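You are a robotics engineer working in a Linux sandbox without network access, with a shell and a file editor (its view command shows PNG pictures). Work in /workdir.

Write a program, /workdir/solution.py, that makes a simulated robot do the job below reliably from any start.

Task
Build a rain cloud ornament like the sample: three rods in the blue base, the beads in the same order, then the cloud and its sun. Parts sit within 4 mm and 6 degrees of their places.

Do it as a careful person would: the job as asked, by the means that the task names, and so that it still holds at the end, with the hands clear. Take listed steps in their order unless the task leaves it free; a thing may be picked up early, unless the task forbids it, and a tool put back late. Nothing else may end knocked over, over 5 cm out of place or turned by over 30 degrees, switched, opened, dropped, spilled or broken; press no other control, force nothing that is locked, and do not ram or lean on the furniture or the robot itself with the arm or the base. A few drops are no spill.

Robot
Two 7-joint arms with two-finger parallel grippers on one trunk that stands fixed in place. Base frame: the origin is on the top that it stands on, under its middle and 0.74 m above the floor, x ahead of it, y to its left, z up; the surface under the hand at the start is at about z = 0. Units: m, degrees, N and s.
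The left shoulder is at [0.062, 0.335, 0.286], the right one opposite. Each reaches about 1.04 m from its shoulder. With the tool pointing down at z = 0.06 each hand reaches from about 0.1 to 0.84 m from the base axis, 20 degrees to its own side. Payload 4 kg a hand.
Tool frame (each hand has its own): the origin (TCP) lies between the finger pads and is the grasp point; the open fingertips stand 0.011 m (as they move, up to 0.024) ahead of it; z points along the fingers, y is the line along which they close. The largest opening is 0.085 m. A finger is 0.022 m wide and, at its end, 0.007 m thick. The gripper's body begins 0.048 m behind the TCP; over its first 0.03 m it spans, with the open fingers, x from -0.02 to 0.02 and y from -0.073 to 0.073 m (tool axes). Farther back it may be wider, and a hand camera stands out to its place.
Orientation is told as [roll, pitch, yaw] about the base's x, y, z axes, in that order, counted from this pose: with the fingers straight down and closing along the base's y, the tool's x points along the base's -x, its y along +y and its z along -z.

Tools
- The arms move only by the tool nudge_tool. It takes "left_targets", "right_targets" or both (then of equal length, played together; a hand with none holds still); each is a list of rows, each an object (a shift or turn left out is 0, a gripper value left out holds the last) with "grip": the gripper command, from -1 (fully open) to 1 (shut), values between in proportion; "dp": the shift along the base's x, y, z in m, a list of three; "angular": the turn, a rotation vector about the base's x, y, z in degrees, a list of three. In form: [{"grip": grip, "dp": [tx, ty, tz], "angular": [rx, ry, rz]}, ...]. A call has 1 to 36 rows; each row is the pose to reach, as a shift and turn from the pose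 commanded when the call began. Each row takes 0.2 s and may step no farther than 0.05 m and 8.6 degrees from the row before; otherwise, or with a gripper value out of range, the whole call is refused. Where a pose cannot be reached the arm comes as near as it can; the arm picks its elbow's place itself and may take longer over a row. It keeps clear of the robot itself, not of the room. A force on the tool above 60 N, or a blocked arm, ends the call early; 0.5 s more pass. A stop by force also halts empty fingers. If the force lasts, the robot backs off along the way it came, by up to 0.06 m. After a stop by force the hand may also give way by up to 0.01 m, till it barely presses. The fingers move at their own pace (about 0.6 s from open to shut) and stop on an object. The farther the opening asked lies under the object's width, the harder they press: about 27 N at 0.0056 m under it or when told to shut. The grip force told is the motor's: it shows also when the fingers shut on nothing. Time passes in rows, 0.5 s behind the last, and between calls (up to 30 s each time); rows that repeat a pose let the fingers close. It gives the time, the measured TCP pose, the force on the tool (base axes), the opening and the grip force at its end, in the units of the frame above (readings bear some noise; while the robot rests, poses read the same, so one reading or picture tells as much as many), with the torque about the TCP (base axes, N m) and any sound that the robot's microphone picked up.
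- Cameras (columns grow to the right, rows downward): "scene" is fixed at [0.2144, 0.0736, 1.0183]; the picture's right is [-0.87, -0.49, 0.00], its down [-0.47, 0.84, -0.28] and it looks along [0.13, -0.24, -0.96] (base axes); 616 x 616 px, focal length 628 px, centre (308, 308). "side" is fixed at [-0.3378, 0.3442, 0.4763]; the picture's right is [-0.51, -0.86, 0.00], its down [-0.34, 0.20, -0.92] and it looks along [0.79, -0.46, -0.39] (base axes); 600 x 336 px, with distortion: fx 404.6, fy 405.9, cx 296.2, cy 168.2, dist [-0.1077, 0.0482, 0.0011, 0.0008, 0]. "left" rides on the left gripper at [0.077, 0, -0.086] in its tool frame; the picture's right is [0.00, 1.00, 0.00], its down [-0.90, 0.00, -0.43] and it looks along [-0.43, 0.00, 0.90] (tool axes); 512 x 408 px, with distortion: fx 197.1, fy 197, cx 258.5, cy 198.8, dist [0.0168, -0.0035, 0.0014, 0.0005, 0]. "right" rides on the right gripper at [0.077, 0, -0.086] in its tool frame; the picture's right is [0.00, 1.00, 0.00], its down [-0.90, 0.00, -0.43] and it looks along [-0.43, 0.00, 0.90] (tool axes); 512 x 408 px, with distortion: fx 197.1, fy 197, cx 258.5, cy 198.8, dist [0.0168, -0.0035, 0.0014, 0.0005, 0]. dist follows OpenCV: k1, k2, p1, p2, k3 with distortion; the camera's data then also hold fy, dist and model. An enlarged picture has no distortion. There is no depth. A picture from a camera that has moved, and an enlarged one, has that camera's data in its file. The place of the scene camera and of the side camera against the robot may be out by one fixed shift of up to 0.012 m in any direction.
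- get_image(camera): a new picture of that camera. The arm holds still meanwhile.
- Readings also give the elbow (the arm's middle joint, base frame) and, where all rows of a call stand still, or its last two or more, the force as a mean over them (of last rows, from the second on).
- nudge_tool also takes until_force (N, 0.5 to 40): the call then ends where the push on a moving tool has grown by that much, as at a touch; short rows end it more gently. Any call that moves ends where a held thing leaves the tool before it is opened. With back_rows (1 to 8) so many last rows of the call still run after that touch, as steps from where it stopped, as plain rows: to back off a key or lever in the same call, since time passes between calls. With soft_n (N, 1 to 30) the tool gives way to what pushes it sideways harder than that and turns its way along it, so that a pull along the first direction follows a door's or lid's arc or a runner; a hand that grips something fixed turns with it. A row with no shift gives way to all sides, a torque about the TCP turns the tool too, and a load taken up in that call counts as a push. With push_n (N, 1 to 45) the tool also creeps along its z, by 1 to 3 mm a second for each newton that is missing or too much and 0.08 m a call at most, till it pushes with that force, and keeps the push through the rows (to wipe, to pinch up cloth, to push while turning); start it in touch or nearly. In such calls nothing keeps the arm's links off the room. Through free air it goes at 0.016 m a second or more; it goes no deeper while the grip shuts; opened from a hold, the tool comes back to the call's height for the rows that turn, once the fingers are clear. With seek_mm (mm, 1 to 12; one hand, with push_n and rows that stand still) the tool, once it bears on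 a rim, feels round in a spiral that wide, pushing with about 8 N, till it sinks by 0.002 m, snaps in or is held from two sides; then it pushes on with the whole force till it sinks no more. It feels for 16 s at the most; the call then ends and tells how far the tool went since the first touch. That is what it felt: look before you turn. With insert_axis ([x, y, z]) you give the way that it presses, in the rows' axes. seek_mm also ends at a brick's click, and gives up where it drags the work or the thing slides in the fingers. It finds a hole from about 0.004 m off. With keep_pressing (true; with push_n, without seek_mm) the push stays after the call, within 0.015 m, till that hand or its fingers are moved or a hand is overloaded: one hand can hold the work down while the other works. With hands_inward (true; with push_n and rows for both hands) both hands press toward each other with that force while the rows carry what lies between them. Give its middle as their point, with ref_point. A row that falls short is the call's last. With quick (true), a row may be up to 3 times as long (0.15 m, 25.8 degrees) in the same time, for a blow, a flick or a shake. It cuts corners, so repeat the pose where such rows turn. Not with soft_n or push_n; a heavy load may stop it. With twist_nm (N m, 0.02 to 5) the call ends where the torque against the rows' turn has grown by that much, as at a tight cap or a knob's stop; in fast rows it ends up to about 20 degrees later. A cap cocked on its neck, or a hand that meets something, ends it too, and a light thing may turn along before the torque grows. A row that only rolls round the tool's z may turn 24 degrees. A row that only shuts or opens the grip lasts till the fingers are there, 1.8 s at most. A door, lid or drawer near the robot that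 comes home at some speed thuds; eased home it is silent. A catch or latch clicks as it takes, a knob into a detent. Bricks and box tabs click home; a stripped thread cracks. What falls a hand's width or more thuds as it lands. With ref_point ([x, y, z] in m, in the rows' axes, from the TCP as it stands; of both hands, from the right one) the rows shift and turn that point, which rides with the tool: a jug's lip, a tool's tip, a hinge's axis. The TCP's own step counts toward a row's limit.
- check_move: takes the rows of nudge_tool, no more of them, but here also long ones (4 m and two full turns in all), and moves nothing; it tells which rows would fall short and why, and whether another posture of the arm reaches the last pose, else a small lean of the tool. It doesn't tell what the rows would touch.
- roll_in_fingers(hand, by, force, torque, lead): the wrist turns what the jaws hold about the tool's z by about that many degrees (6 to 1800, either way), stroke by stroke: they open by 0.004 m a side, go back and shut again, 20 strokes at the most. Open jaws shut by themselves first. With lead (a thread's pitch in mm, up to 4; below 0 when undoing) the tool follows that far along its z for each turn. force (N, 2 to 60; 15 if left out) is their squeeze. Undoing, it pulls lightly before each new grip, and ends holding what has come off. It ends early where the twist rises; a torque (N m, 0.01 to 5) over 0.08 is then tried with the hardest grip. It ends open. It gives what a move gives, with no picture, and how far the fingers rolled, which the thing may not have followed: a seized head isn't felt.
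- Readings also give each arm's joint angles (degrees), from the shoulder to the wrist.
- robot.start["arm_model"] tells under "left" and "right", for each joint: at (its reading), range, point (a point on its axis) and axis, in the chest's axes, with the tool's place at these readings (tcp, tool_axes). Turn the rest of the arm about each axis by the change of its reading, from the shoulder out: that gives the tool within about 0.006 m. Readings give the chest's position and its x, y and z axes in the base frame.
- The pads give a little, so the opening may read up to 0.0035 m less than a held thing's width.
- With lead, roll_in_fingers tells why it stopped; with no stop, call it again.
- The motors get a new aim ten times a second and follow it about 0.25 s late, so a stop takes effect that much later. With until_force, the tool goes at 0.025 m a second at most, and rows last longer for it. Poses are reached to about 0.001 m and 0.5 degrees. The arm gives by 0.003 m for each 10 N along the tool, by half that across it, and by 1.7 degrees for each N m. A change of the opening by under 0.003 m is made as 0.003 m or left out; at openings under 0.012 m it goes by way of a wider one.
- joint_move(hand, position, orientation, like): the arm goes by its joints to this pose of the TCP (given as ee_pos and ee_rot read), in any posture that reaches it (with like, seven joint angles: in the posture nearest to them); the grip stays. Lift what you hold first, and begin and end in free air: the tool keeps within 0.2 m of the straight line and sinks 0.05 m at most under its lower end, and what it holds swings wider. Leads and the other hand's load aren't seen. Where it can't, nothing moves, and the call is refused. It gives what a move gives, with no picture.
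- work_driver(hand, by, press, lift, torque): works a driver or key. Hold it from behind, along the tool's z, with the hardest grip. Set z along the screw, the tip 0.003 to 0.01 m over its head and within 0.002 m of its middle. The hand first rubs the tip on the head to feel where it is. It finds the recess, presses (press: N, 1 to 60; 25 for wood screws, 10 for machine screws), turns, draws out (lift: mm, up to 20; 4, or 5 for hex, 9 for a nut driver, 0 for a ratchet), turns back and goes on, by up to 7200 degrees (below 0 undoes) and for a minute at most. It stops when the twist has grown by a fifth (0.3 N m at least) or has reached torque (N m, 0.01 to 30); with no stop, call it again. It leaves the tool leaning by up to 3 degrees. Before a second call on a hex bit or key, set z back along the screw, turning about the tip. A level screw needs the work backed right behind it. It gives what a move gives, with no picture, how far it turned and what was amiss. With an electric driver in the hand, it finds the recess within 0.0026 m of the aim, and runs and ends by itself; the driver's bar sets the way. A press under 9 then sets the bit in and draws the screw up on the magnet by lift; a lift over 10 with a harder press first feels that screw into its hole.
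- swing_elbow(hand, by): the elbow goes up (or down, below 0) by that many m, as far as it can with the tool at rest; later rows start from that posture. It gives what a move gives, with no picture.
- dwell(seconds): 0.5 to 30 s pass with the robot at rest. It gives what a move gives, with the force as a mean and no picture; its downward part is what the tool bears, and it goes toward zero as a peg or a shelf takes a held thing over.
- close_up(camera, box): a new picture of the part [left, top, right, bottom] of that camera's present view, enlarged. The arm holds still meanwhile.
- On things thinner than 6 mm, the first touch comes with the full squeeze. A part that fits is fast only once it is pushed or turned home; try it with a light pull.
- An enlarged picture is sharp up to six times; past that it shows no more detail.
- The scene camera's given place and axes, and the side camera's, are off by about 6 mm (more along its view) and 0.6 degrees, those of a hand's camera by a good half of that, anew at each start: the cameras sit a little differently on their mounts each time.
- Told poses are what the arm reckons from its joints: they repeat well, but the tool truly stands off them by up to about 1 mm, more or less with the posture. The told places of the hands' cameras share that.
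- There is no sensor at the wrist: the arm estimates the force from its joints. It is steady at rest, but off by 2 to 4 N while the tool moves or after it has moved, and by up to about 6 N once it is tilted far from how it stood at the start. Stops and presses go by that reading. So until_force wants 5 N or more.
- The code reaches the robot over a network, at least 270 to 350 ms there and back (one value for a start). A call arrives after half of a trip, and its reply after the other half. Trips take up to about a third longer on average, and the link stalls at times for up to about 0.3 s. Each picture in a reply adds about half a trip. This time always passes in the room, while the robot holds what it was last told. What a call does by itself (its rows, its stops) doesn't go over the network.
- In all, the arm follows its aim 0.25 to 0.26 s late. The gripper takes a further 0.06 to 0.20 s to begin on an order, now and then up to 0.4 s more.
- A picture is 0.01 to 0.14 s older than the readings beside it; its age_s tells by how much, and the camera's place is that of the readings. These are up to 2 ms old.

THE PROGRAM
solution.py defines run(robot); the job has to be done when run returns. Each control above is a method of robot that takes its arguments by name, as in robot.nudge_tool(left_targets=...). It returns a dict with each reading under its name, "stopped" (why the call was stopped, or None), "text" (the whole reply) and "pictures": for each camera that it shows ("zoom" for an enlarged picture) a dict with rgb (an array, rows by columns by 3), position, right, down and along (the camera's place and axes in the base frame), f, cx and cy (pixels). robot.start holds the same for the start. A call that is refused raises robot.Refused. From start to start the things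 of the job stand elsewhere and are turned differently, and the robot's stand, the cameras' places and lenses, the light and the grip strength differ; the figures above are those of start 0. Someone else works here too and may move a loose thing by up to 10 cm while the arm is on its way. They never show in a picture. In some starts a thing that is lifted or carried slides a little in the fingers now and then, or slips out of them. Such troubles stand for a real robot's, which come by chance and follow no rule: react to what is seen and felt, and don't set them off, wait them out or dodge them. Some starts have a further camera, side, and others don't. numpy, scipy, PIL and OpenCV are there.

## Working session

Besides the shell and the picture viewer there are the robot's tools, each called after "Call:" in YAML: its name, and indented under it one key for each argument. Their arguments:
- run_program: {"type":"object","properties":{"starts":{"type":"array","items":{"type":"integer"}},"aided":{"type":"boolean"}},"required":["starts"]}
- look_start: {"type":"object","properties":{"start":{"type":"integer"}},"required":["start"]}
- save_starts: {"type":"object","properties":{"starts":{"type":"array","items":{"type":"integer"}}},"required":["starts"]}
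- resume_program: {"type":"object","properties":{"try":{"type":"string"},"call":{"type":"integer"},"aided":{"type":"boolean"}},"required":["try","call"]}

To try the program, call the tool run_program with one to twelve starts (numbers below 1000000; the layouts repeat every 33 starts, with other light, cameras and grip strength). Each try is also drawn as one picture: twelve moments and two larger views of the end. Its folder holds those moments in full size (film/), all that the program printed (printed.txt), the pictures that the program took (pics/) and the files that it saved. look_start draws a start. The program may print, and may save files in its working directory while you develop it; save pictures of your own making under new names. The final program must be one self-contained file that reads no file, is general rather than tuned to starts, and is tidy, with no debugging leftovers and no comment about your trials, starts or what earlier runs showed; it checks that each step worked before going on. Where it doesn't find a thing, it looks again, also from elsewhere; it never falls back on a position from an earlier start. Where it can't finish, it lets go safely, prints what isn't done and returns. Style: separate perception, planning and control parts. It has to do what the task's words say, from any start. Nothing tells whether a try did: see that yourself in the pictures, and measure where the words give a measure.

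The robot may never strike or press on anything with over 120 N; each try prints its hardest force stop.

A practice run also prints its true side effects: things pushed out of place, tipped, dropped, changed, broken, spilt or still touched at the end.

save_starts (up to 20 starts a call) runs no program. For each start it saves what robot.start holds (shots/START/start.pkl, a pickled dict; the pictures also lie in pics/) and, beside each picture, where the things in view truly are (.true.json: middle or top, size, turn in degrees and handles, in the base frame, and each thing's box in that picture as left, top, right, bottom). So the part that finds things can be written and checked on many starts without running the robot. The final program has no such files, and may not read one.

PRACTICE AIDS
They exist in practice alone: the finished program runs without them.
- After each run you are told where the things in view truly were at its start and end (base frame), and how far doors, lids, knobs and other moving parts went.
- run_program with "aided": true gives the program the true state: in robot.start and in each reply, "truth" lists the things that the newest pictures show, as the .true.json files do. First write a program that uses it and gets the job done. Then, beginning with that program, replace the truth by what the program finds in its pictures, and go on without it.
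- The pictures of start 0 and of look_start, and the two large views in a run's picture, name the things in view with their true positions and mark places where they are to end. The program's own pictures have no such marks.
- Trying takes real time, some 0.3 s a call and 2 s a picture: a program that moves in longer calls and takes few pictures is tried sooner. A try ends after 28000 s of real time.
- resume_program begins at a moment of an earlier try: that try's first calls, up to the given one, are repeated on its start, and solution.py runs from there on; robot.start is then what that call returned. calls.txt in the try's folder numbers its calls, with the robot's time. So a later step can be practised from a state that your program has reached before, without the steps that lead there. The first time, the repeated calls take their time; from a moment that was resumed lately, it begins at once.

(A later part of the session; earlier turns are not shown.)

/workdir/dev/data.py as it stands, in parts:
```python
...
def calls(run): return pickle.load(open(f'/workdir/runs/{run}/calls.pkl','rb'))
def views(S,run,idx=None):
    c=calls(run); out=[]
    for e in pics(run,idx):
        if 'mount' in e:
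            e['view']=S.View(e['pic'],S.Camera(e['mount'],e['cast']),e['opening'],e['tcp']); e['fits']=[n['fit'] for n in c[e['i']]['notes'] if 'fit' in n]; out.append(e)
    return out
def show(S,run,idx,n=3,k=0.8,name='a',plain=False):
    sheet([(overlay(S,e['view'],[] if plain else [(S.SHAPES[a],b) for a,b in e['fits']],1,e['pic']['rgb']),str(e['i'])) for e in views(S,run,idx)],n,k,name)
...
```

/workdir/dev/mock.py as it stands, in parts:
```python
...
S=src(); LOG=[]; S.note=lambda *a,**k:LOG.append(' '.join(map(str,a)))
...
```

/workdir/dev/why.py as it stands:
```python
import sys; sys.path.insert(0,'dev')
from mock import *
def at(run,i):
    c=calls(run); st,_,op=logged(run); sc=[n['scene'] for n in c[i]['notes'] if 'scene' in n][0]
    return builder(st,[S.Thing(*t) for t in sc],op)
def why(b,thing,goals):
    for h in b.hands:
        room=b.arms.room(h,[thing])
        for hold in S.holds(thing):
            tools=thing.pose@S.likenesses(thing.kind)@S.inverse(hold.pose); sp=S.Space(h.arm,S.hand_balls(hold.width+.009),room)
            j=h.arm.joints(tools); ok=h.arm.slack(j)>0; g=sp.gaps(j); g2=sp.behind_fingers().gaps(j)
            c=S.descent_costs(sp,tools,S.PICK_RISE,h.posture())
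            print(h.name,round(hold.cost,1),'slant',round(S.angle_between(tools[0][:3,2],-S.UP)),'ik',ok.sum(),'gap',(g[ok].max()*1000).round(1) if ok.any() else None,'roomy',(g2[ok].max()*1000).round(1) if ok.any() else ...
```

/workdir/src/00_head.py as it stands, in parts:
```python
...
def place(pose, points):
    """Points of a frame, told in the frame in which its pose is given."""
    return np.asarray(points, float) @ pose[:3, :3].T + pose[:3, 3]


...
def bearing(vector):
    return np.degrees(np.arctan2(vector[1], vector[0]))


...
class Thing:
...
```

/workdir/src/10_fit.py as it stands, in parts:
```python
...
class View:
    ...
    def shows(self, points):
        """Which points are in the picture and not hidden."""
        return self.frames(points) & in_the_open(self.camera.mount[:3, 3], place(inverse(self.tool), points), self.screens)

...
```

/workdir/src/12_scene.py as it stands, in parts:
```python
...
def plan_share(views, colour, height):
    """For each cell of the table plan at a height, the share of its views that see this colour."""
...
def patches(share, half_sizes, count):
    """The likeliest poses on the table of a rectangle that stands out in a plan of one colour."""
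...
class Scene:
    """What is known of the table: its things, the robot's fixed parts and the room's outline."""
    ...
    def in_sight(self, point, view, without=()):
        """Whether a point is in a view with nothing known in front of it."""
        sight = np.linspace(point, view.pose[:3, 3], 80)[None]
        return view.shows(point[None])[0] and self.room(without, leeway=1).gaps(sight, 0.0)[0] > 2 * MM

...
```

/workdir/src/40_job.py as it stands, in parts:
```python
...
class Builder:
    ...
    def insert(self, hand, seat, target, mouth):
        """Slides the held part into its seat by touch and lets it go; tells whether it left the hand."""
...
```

Call:
run_program:
  starts: [5,7,11]
  aided: true

```text
start 5: the program ran to its end; ended at 674 s after 333 calls; force stops 0; side effects: none; picture: runs/013_start5/film.png
truly, at the start (base frame, m): ornament base middle [0.439, -0.171, 0.015], turned -161.0 degrees; raindrop bead middle [0.388, -0.035, 0.014], turned -86.0 degrees; raindrop bead middle [0.467, 0.079, 0.014], turned 158.0 degrees; raindrop bead middle [0.313, 0.222, 0.014], turned -112.0 degrees; raindrop bead middle [0.271, -0.171, 0.014], turned 0.0 degrees; raindrop bead middle [0.2, -0.223, 0.014], turned -71.0 degrees; raindrop bead middle [0.23, 0.147, 0.014], turned 24.0 degrees; raindrop bead middle [0.442, 0.157, 0.014], turned 105.0 degrees; raindrop bead middle [0.285, -0.227, 0.014], turned 2.0 degrees; raindrop bead middle [0.405, 0.206, 0.014], turned 54.0 degrees; brass rod middle [0.374, -0.362, 0.076], turned -101.0 degrees; brass rod middle [0.365, -0.406, 0.076], turned -101.0 degrees; brass rod middle [0.357, -0.45, 0.076], turned -101.0 degrees; plywood cloud middle [0.244, -0.28, 0.029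], turned -174.0 degrees; plywood sun middle [0.309, -0.461, 0.039], turned -101.0 degrees; bead board middle [0.335, 0.09, 0.01], turned -90.0 degrees
truly, at the end (base frame, m): ornament base middle [0.439, -0.171, 0.015], turned -161.0 degrees; raindrop bead middle [0.388, -0.035, 0.014], turned -86.0 degrees; raindrop bead middle [0.467, 0.079, 0.014], turned 158.0 degrees; raindrop bead middle [0.313, 0.222, 0.014], turned -112.0 degrees; raindrop bead middle [0.271, -0.171, 0.014], turned 0.0 degrees; raindrop bead middle [0.2, -0.223, 0.014], turned -71.0 degrees; raindrop bead middle [0.23, 0.147, 0.014], turned 24.0 degrees; raindrop bead middle [0.442, 0.157, 0.014], turned 105.0 degrees; raindrop bead middle [0.288, -0.073, 0.014], turned 33.0 degrees; raindrop bead middle [0.405, 0.206, 0.014], turned 54.0 degrees; brass rod middle [0.438, -0.265, 0.003], turned -34.0 degrees; brass rod middle [0.439, -0.171, 0.072], turned -26.0 degrees; brass rod middle [0.479, -0.158, 0.072], turned 33.0 degrees; plywood cloud middle [0.244, -0.28, 0.029], turned -174.0 degrees; plywood sun middle [0.309, -0.462, 0.039], turned -101.0 degrees; rod holder middle [0.314, -0.407, 0.02], turned -101.0 degrees
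Not done: rod (the fingers did not close on the rod), cloud, sun

start 7: the program ran to its end; ended at 583 s after 336 calls; force stops 0; side effects: none; picture: runs/013_start7/film.png
truly, at the start (base frame, m): ornament base middle [0.276, -0.212, 0.015], turned 155.0 degrees; raindrop bead middle [0.201, 0.182, 0.014], turned 98.0 degrees; raindrop bead middle [0.417, -0.011, 0.014], turned 52.0 degrees; raindrop bead middle [0.278, 0.226, 0.014], turned -39.0 degrees; raindrop bead middle [0.445, 0.178, 0.014], turned -79.0 degrees; raindrop bead middle [0.346, 0.204, 0.014], turned 164.0 degrees; raindrop bead middle [0.366, -0.072, 0.014], turned 120.0 degrees; raindrop bead middle [0.456, -0.176, 0.014], turned -135.0 degrees; raindrop bead middle [0.133, 0.0, 0.026], turned 147.0 degrees; raindrop bead middle [0.447, 0.11, 0.014], turned -154.0 degrees; brass rod middle [0.338, -0.355, 0.076], turned -98.0 degrees; brass rod middle [0.332, -0.4, 0.076], turned -98.0 degrees; brass rod middle [0.326, -0.445, 0.076], turned -98.0 degrees; plywood cloud middle [0.432, -0.283, 0.029], turned 62.0 degrees; plywood sun middle [0.279, -0.458, 0.039], turned -98.0 degrees; rod holder middle [0.281, -0.403, 0.02], turned -98.0 degrees
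truly, at the end (base frame, m): ornament base middle [0.277, -0.212, 0.015], turned 155.0 degrees; raindrop bead middle [0.201, 0.182, 0.014], turned 98.0 degrees; raindrop bead middle [0.417, -0.011, 0.014], turned 52.0 degrees; raindrop bead middle [0.278, 0.226, 0.014], turned -39.0 degrees; raindrop bead middle [0.445, 0.178, 0.014], turned -79.0 degrees; raindrop bead middle [0.346, 0.204, 0.014], turned 164.0 degrees; raindrop bead middle [0.366, -0.072, 0.014], turned 120.0 degrees; raindrop bead middle [0.456, -0.176, 0.014], turned -135.0 degrees; raindrop bead middle [0.133, 0.0, 0.026], turned 147.0 degrees; raindrop bead middle [0.447, 0.11, 0.014], turned -154.0 degrees; brass rod middle [0.277, -0.212, 0.072], turned -99.0 degrees; brass rod middle [0.239, -0.195, 0.072], turned -93.0 degrees; brass rod middle [0.315, -0.23, 0.072], turned -55.0 degrees; plywood cloud middle [0.276, -0.212, 0.151], turned 155.0 degrees; plywood sun middle [0.279, -0.445, 0.054], turned -98.0 degrees; rod holder middle [0.281, -0.403, 0.02], turned -98.0 degrees
Not done: sun (the sun is not where it was)

start 11: the program ran to its end; ended at 328 s after 121 calls; force stops 0; side effects: none; picture: runs/013_start11/film.png
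truly, at the start (base frame, m): ornament base middle [0.328, -0.14, 0.015], turned 111.0 degrees; raindrop bead middle [0.224, -0.037, 0.014], turned 163.0 degrees; raindrop bead middle [0.197, 0.209, 0.014], turned 148.0 degrees; raindrop bead middle [0.15, 0.133, 0.026], turned -127.0 degrees; raindrop bead middle [0.115, -0.213, 0.014], turned 15.0 degrees; raindrop bead middle [0.282, 0.147, 0.026], turned 50.0 degrees; raindrop bead middle [0.054, 0.176, 0.014], turned 104.0 degrees; raindrop bead middle [0.251, -0.255, 0.014], turned 165.0 degrees; raindrop bead middle [0.147, -0.162, 0.014], turned -128.0 degrees; raindrop bead middle [0.046, -0.221, 0.014], turned 16.0 degrees; brass rod middle [0.339, -0.38, 0.076], turned -109.0 degrees; brass rod middle [0.324, -0.422, 0.076], turned -109.0 degrees; brass rod middle [0.31, -0.465, 0.076], turned -109.0 degrees; plywood cloud middle [0.145, -0.455, 0.029], turned 81.0 degrees; plywood sun middle [0.261, -0.469, 0.039], turned -109.0 degrees; rod holder middle [0.274, -0.416, 0.02], turned -109.0 degrees
truly, at the end (base frame, m): ornament base middle [0.328, -0.14, 0.015], turned 111.0 degrees; raindrop bead middle [0.224, -0.037, 0.014], turned 163.0 degrees; raindrop bead middle [0.197, 0.209, 0.014], turned 148.0 degrees; raindrop bead middle [0.15, 0.133, 0.026], turned -127.0 degrees; raindrop bead middle [0.115, -0.213, 0.014], turned 15.0 degrees; raindrop bead middle [0.282, 0.147, 0.026], turned 50.0 degrees; raindrop bead middle [0.054, 0.176, 0.014], turned 104.0 degrees; raindrop bead middle [0.251, -0.255, 0.014], turned 165.0 degrees; raindrop bead middle [0.147, -0.162, 0.014], turned -128.0 degrees; raindrop bead middle [0.046, -0.221, 0.014], turned 16.0 degrees; brass rod middle [0.339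, -0.38, 0.076], turned -109.0 degrees; brass rod middle [0.324, -0.422, 0.076], turned -109.0 degrees; brass rod middle [0.31, -0.465, 0.076], turned -109.0 degrees; plywood cloud middle [0.145, -0.455, 0.029], turned 81.0 degrees; plywood sun middle [0.261, -0.469, 0.039], turned -109.0 degrees
Not done: the whole ornament (the sample could not be read)
```

```bash
cd /workdir && for s in 5 7 11; do echo == $s; sed -n '/base side/,$p' runs/013_start$s/notes.txt | grep -v "near\|as was ask\|measure base\|mouth rod\|scan \|in holder" | sed 's/ t=[0-9]* cpu=[0-9]*//' | cut -c1-105 | head -42; done
```

```text
== 5
[54] base side -1 -161.22911099877888
[54] PLAN rod right 1.1 slant 0 open 0.022 [ 374.3 -361.8   77.7]
[58] measure rod 0.78 36 [-0.   0.1 -0.1] z 11.6 lean 0
[61] grip 0.0056 [-0.3  0.1  0.6]
[64] SETBACK DEV DROP rod
[66] seated? rod 0.0 32 [0.1 0.  0. ] [ 0.  -0.1  0. ]
[69] seated? rod 0.04 32 [1.6 0.7 0.5] [ 0.  -0.1 -0. ]
[78]   fallen rod 0.78 0.56 292 [ 432.  -260.4   -0.5] 89.4
[78] PLAN rod right 0.9 slant 0 open 0.022 [ 366.  -406.    77.7]
[83] measure rod 0.88 36 [-0.5  0.1  0. ] z 11.7 lean 0
[86] grip 0.0056 [-0.2  0.1 -1.1]
[92] held rod 0.63 56 [0.4 0.1 0.5] [-0.   0.2 -0. ] w 0.0056
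[97] insert rod lift 0 depth 24.3 short -0.3 False
[100] seated? rod 0.87 35 [-0.4 -0.  -0.7] [ 0.4 -1.4  0.1]
[100] PLAN rod right 0.8 slant 0 open 0.022 [ 357.6 -450.2   77.7]
[105] measure rod 0.88 36 [-0.1 -0.5 -0.1] z 11.6 lean 0
[108] grip 0.0056 [-0.   0.3  0. ]
[111] SETBACK DEV DROP rod
[113] seated? rod 0.28 33 [-2.1 -1.  -0. ] [-0.6  1.2 -0. ]
[116] seated? rod 0.0 34 [0. 0. 0.] [0. 0. 0.]
[120] PLAN rod right 0.6 slant 0 open 0.022 [ 374.2 -362.1   76.9]
[124] measure rod 0.06 38 [ 6.6  4.  -0. ] z 10.9 lean 0
[124] SETBACK the rod is not where it was
[134]   fallen rod 0.81 0.46 192 [ 383.2 -309.7   -9.3] 72.3
[143]   fallen rod 0.65 0.52 284 [ 393.1 -312.3   17.9] 102.3
[156]   fallen rod 0.53 0.93 292 [ 390.9 -308.1   26.7] 112.1
[156] PLAN rod right 2.5 slant 8 open 0.022 [ 390.9 -308.1   28.7]
[160] measure rod 0.88 146 [-0.4  0.1 -0.6] z 52.9 lean 112
[164] grip 0.0056 [-0.   0.4 -5.7]
[172] held rod 0.65 46 [ 0.  -0.2  4.2] [ 0.  -1.8 -0. ] w 0.0056
[177] insert rod lift 0 depth 24.4 short -0.4 False
[180] seated? rod 0.5 32 [ 0.5 -1.   0.2] [-0.1  0.3  0.1]
[180] PLAN teal bead left 2.1 slant 1 open 0.041 [ 286.1 -227.1   12.2]
[186] measure teal bead 0.91 73 [-0.6  0.2 -0. ] z -0.3 lean 1
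[189] grip 0.0248 [-0.2  0.2  0.5]
[196] measure teal bead 0.92 74 [-0.   0.1 -0.3] z 0.2 lean 1
[196] SETBACK the rod is out of the hands' reach
[211]   fallen rod 0.63 0.89 292 [ 432.  -259.7    2. ] 90.2
[211] PLAN rod right 7.2 slant 15 open 0.01 [ 432.  -259.7    3.2]
[217] measure rod 0.86 136 [-0.9 -0.6 -0.2] z 3.3 lean 90
[222] grip 0.0 [ 2.8 -1.   4. ]
[223] SETBACK the fingers did not close on the rod
== 7
[59] base side -1 155.4504610901605
[59] PLAN rod right 2.0 slant 10 open 0.022 [ 338.3 -354.3   76.7]
[63] measure rod 0.75 35 [-0.5 -0.7 -0. ] z 10.7 lean 0
[66] grip 0.0059 [ 0.3 -0.4 -0.1]
[72] held rod 0.76 58 [0.6 0.1 0. ] [-0.   0.2  0. ] w 0.0059
[77] insert rod lift 0 depth 23.0 short 1.0 False
[80] seated? rod 0.69 36 [-0.3  0.1 -0.4] [ 0.2 -0.  -0. ]
[80] PLAN rod right 1.8 slant 10 open 0.022 [ 332.3 -398.9   76.7]
[85] measure rod 0.74 35 [-0.1 -0.8 -0. ] z 10.7 lean 0
[85] PLAN rod right 1.8 slant 0 open 0.022 [ 332.1 -399.7   76.7]
[89] measure rod 0.81 36 [-0.3  0.2 -0. ] z 10.6 lean 0
[92] grip 0.0059 [-0.   0.2  0.4]
[95] SETBACK DEV DROP rod
[99] seated? rod 0.24 32 [-1.5 -0.8  3. ] [ 0.4 -0.4 -0. ]
[101] seated? rod 0.25 32 [-3.2  1.5 -0.1] [-0.2 -0.1 -0. ]
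[112]   fallen rod 0.67 0.73 292 [ 287.  -288.3   36.1] 87.5
[112] PLAN rod right 1.9 slant 10 open 0.022 [ 326.2 -443.5   76.7]
[117] measure rod 0.78 35 [-0.3 -0.6 -0. ] z 10.6 lean 0
[117] PLAN rod right 1.5 slant 0 open 0.022 [ 325.9 -444.1   76.6]
[121] measure rod 0.88 36 [ 0.2  0.2 -0. ] z 10.6 lean 0
[124] grip 0.0056 [-0.3  0.3 -0.2]
[131] held rod 0.65 56 [ 0.6 -0.1  0.5] [0.  0.4 0. ] w 0.0056
[136] insert rod lift 0 depth 23.9 short 0.1 False
[139] seated? rod 0.74 34 [-1.3 -0.6  0.3] [ 0.6 -0.9 -0. ]
[139] PLAN rod right 4.1 slant 33 open 0.022 [ 287.  -288.3   36.1]
[145] measure rod 0.75 146 [ 2.  -4.3 -0.2] z 33.0 lean 87
[149] grip 0.0059 [ 0.3 -0.4 -6.4]
[152] SETBACK DEV DROP rod
[155] seated? rod 0.0 33 [0. 0. 0.] [0. 0. 0.]
[158] seated? rod 0.0 32 [-1.3 -0.4  0. ] [-0.1  0.2 -0. ]
[167]   fallen rod 0.81 0.86 292 [ 290.3 -277.8   31.5] 87.1
[167] PLAN rod right 4.2 slant 35 open 0.022 [ 290.3 -277.8   32.5]
[171] measure rod 0.85 140 [-0.1 -0.7 -0.5] z 28.7 lean 87
[175] grip 0.0059 [ 0.2 -0.  -6.8]
[182] held rod 0.7 32 [-0.2  1.2 -5. ] [-0.4  2.7  0.8] w 0.0059
[185] insert rod lift 0 depth -2.7 short 26.7 False
[191] held rod 0.67 32 [0.  0.  5.6] [-0.  -3.1  0.1] w 0.0059
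[196] insert rod lift 0 depth 24.0 short -0.0 False
[199] seated? rod 0.62 24 [ 1.9 -0.1 -0. ] [-0.2  0.5  0. ]
[199] PLAN cloud left 1.8 slant 12 open 0.031 [ 431.5 -282.4   16.9]
[206] measure cloud 0.87 169 [-0.  -0.1  0.2] z -0.9 lean 0
[209] grip 0.0145 [ 0.7  0.8 -0.7]
== 11
```

```bash
cd /workdir && grep -v "near\| bead " runs/013_start11/notes.txt | sed 's/ t=[0-9]* cpu=[0-9]*//' | cut -c1-130 | awk 'NR<=14 || /sample|NO WAY|REFUSED|stopped/' | head -30; echo; sed -n '/^\[209/,$p' runs/013_start7/notes.txt | grep -v "near\|as was ask\|measure base\|mouth rod\|scan " | sed 's/ t=[0-9]* cpu=[0-9]*//' | cut -c1-105 | head -28
```

```text
[15]   large base 0.91 0.94 0.56
[16]   large board 0.87 0.9 1.0
[23] scan left missing ['sample', 'base', 'holder', 'cloud', 'sun', 'rod', 'bead'] 8
[26]   large sample 0.65 0.72 1.0
[27]   large base 0.89 0.94 1.0
[28]   large holder 0.85 0.77 1.0
[29]   large cloud 0.42 0.41 1.0
[30]   large cloud 0.41 0.38 1.0
[31]   in holder rod 0.88 38
[31]   in holder rod 0.88 38
[31]   in holder rod 0.89 39
[31]   in holder sun 0.53 202
[34] scan right missing ['cloud'] 9
[37] scan left missing ['cloud'] 9
[71] NO WAY left [90.4 -4.8 -0.  84.9  0.2 95.2 -0.5] [137.1  14.5  -0.  113.9   4.1  55.3  40.4]
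[119] NO WAY left [168.   12.6  -0.  127.4  -7.3  41.2  62.5] [ 87.2  44.6  -0.   70.8  52.8  74.2 -20.1]
[119] NO WAY left [168.   12.6  -0.  127.4  -7.3  41.2  62.5] [77.4 41.5 -0.  59.2 35.7 75.8  1.7]
[119] NO WAY left [168.   12.6  -0.  127.4  -7.3  41.2  62.5] [ 87.2  44.6  -0.   70.8  52.8  74.2 -20.1]

[209] grip 0.0145 [ 0.7  0.8 -0.7]
[210] stopped nudge_tool stopped in row 4 (left hand): the held thing left the tool; the commanded pose i
[210] SETBACK the cloud did not come along
[215]   large cloud 0.8 0.87 1.0
[215] PLAN cloud left 1.4 slant 12 open 0.031 [ 426.1 -269.7   16.9]
[218] measure cloud 0.84 169 [-0.  -0.1 -0.2] z -1.2 lean 0
[221] grip 0.0149 [-0.4 -0.   0.6]
[224] SETBACK DEV DROP cloud
[227] seated? cloud 0.03 219 [-2.5  0.4  0.7] [0.5 0.8 0.2]
[231] seated? cloud 0.03 219 [ 0.   0.1 -0.2] [ 0.1  0.3 -0.4]
[237]   large cloud 0.73 0.87 1.0
[237] PLAN cloud left 1.7 slant 12 open 0.031 [ 426.8 -272.3   15.8]
[240] measure cloud 0.84 169 [0.8 0.4 0.7] z -1.6 lean 0
[243] grip 0.0145 [-0.6 -0.5  0.9]
[247] held cloud 0.76 156 [-0.7 -0.   0. ] [ 0.1 -0.6 -0. ] w 0.0145
[252] insert cloud lift 0 depth 17.6 short -1.6 False
[255] seated? cloud 0.88 167 [-0.1  0.  -2.1] [ 0.   0.4 -0.3]
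[255] PLAN sun right 3.5 slant 20 open 0.022 [ 278.8 -457.2   49.8]
[260] measure sun 0.71 114 [-0.3 -1.4 -0. ] z 10.7 lean 0
[263] grip 0.0059 [ 0.9  0.2 -0.1]
[266] SETBACK DEV DROP sun
[269] seated? sun 0.04 206 [-2.7  1.8  0. ] [-0.2 -0.4  0. ]
[271] seated? sun 0.09 215 [ 1.8 -0.3  1.1] [ 0.3  0.3 -0. ]
[275]   in holder sun 0.48 116
[275] PLAN sun right 3.5 slant 10 open 0.022 [ 278.8 -458.4   49.8]
[279] measure sun 0.37 108 [-0.1  6.6  0.2] z 11.0 lean 0
[279] SETBACK the sun is not where it was
[284]   in holder sun 0.57 129
```

```bash
cd /workdir && grep "large cloud" runs/01[23]_start11/notes.txt | cut -c1-90; python - <<'E'
import sys; sys.path.insert(0,'dev')
from why import *
c=calls('013_start11')
for i in range(60,121):
    if c[i]['name']=='joint_move': print(i,c[i]['args']['hand'][0],np.round(c[i]['args']['like']).astype(int)[[0,1,3]],end='; ')
print(c[119]['reply'].get('right_joint angles'), c[120]['reply'].get('right_joint angles'))
show(S,'013_start11',[25,29,30],3,0.7)
E
```

```text
runs/012_start11/notes.txt:[29 t=29 cpu=10]   large cloud 0.42 0.38 1.0
runs/012_start11/notes.txt:[30 t=29 cpu=10]   large cloud 0.41 0.39 1.0
runs/012_start11/notes.txt:[48 t=79 cpu=16]   large cloud 0.64 0.53 1.0
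runs/012_start11/notes.txt:[49 t=79 cpu=16]   large cloud 0.63 0.52 1.0
runs/012_start11/notes.txt:[62 t=105 cpu=21]   large cloud 0.4 0.37 1.0
runs/012_start11/notes.txt:[69 t=119 cpu=23]   large cloud 0.63 0.54 1.0
runs/012_start11/notes.txt:[73 t=125 cpu=25]   large cloud 0.6 0.48 1.0
runs/012_start11/notes.txt:[74 t=125 cpu=25]   large cloud 0.55 0.52 1.0
runs/012_start11/notes.txt:[82 t=141 cpu=27]   large cloud 0.45 0.39 1.0
runs/012_start11/notes.txt:[90 t=162 cpu=30]   large cloud 0.68 0.82 1.0
runs/013_start11/notes.txt:[29 t=29 cpu=12]   large cloud 0.42 0.41 1.0
runs/013_start11/notes.txt:[30 t=29 cpu=12]   large cloud 0.41 0.38 1.0
runs/013_start11/notes.txt:[48 t=81 cpu=18]   large cloud 0.62 0.53 1.0
runs/013_start11/notes.txt:[52 t=88 cpu=20]   large cloud 0.43 0.38 1.0
runs/013_start11/notes.txt:[59 t=118 cpu=38]   large cloud 0.64 0.53 1.0
runs/013_start11/notes.txt:[60 t=118 cpu=38]   large cloud 0.64 0.53 1.0
runs/013_start11/notes.txt:[81 t=194 cpu=78]   large cloud 0.61 0.51 1.0
runs/013_start11/notes.txt:[82 t=194 cpu=78]   large cloud 0.59 0.53 1.0
runs/013_start11/notes.txt:[102 t=247 cpu=98]   large cloud 0.43 0.39 1.0
runs/013_start11/notes.txt:[103 t=247 cpu=98]   large cloud 0.4 0.26 1.0
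runs/013_start11/notes.txt:[118 t=301 cpu=115]   large cloud 0.66 0.82 1.0
61 r [-30  11 123]; 66 l [45 -5 85]; 69 l [90 -5 85]; 72 l [94  0 81]; 73 l [42 -2 83]; 74 l [-10  -5  85]; 77 r [-32   1 115]; 78 r [20 15 70]; 83 r [60 15 70]; 86 r [-15  -8  50]; 87 l [50 35 89]; 92 l [ 82  -3 106]; 93 l [134  -8 133]; 94 l [164  13 127]; 99 r [-50  -5  85]; 104 r [20 -5 85]; 105 r [90 -5 85]; 108 r [ 14   3 107]; 109 r [-62  11 130]; 114 r [ 15   2 109]; 115 r [90 -5 85]; 119 r [75 -8 50]; [75.1, -7.8, 0.3, 49.7, 0.1, 110.3, 0.0] [75.1, -7.7, 0.2, 49.7, 0.1, 110.4, 0.0]
```

View /workdir/view/a.png

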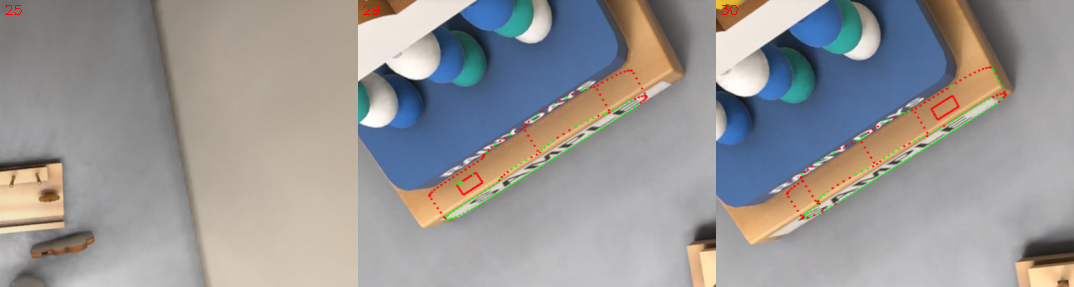

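```bash
cd /workdir && python - <<'E'
import sys; sys.path.insert(0,'dev')
from why import *
r='013_start11'; c=calls(r)
n=[n for n in c[34]['notes'] if 'things' in n][0]; sc=S.Scene(S.MAST_SOLIDS,n['open']); sc.things=[S.Thing(*t) for t in n['things']]
V=[e['view'] for e in views(S,r,[24,25])]
for p in S.patches(S.plan_share(V,'warm',.042),np.array([.062,.006]),10): print((p[:2,3]*1000).round(),round(S.bearing(p[:3,0])),any(sc.in_sight(S.place(p,(0,0,.042)),v) for v in V))
show(S,r,[48,59,81,118],4,0.6)
E
```

```text
[ 448. -284.] 90 True
[ 592. -376.] 90 True
[ 448. -340.] 90 True
[ 548. -208.] 98 False
[ 484. -392.] 0 True
[ 544. -288.] 90 False
[280.  44.] 68 True
[ 236. -384.] 68 True
[ 152. -456.] 75 True
[ 252. -488.] 158 False
```

View /workdir/view/a.png

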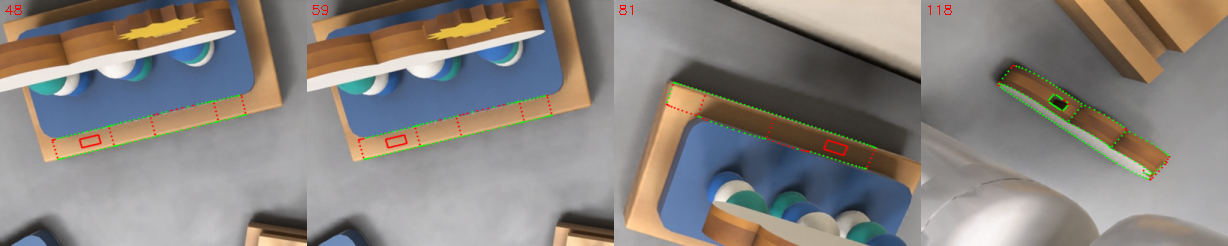

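```bash
cd /workdir && for k in sample base holder board cloud; do echo -n "$k: "; grep -h "large $k" runs/009*/notes.txt runs/01*/notes.txt | awk '$8>0.6 && $7>0.5{print $7}' | sort -n | head -14 | tr '\n' ' '; echo; done
sed -n '/^\[217/,$p' runs/013_start5/notes.txt | grep "grip\|PLAN\|stopped" | sed 's/ t=[0-9]* cpu=[0-9]*//' | cut -c1-105 | head -8; python - <<'E'
import sys; sys.path.insert(0,'dev')
from why import *
c=calls('013_start5')
for i in range(218,224): r=c[i]['reply']; print(i,r['right_ee_pos'],r['right_ee_rot'],r['right_wrist_force'],r['right_grip_width'])
shows(S,[('013_start5',[78,134,143,217]),('013_start7',[145,182,191,279])],4,0.6)
E
```

```text
sample: 0.64 0.65 0.69 0.71 0.72 0.73 0.74 0.74 0.74 0.75 0.76 0.76 0.76 0.77 
base: 0.51 0.84 0.84 0.85 0.86 0.88 0.88 0.89 0.89 0.9 0.91 0.91 0.92 0.92 
holder: 0.68 0.7 0.73 0.73 0.73 0.74 0.76 0.77 0.77 0.78 0.8 0.8 0.81 0.81 
board: 0.75 0.75 0.77 0.8 0.84 0.84 0.88 0.89 0.9 0.9 0.9 0.9 0.9 0.91 
cloud: 0.51 0.52 0.52 0.53 0.53 0.53 0.53 0.53 0.54 0.55 0.77 0.77 0.78 0.78 
[220] stopped nudge_tool stopped in row 7 (right hand): the force on the tool changed by as much as was a
[222] grip 0.0 [ 2.8 -1.   4. ]
[233] PLAN rod left 5.6 slant 4 open 0.022 [ 436.7 -267.     0.5]
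[243] stopped nudge_tool stopped in row 10 (left hand): the force on the tool changed by as much as was a
[245] grip 0.0 [ 1.5 -0.6  2.1]
[277] PLAN rod right 3.9 slant 28 open 0.022 [ 443.  -268.     3.4]
[284] stopped nudge_tool stopped in row 10 (right hand): the force on the tool changed by as much as was 
[286] grip 0.0052 [ 0.3  0.1 -2.5]
218 [0.4065, -0.3009, 0.0638] [-5.0, 14.4, -125.8] [-0.3, 0.4, 3.4] 0.01
219 [0.4066, -0.3005, 0.03] [-5.0, 14.4, -125.8] [0.3, 0.1, 3.0] 0.01
220 [0.4066, -0.3011, 0.027] [-4.9, 14.4, -125.8] [0.0, 0.1, 4.5] 0.01
221 [0.4068, -0.3009, 0.0281] [-4.9, 14.4, -125.7] [0.3, 0.1, 3.5] 0.01
222 [0.4084, -0.302, 0.0316] [-4.9, 14.6, -125.7] [1.8, -2.3, 10.8] 0.0
223 [0.4084, -0.302, 0.0318] [-4.8, 14.6, -125.7] [1.4, -0.9, 3.5] 0.01
```

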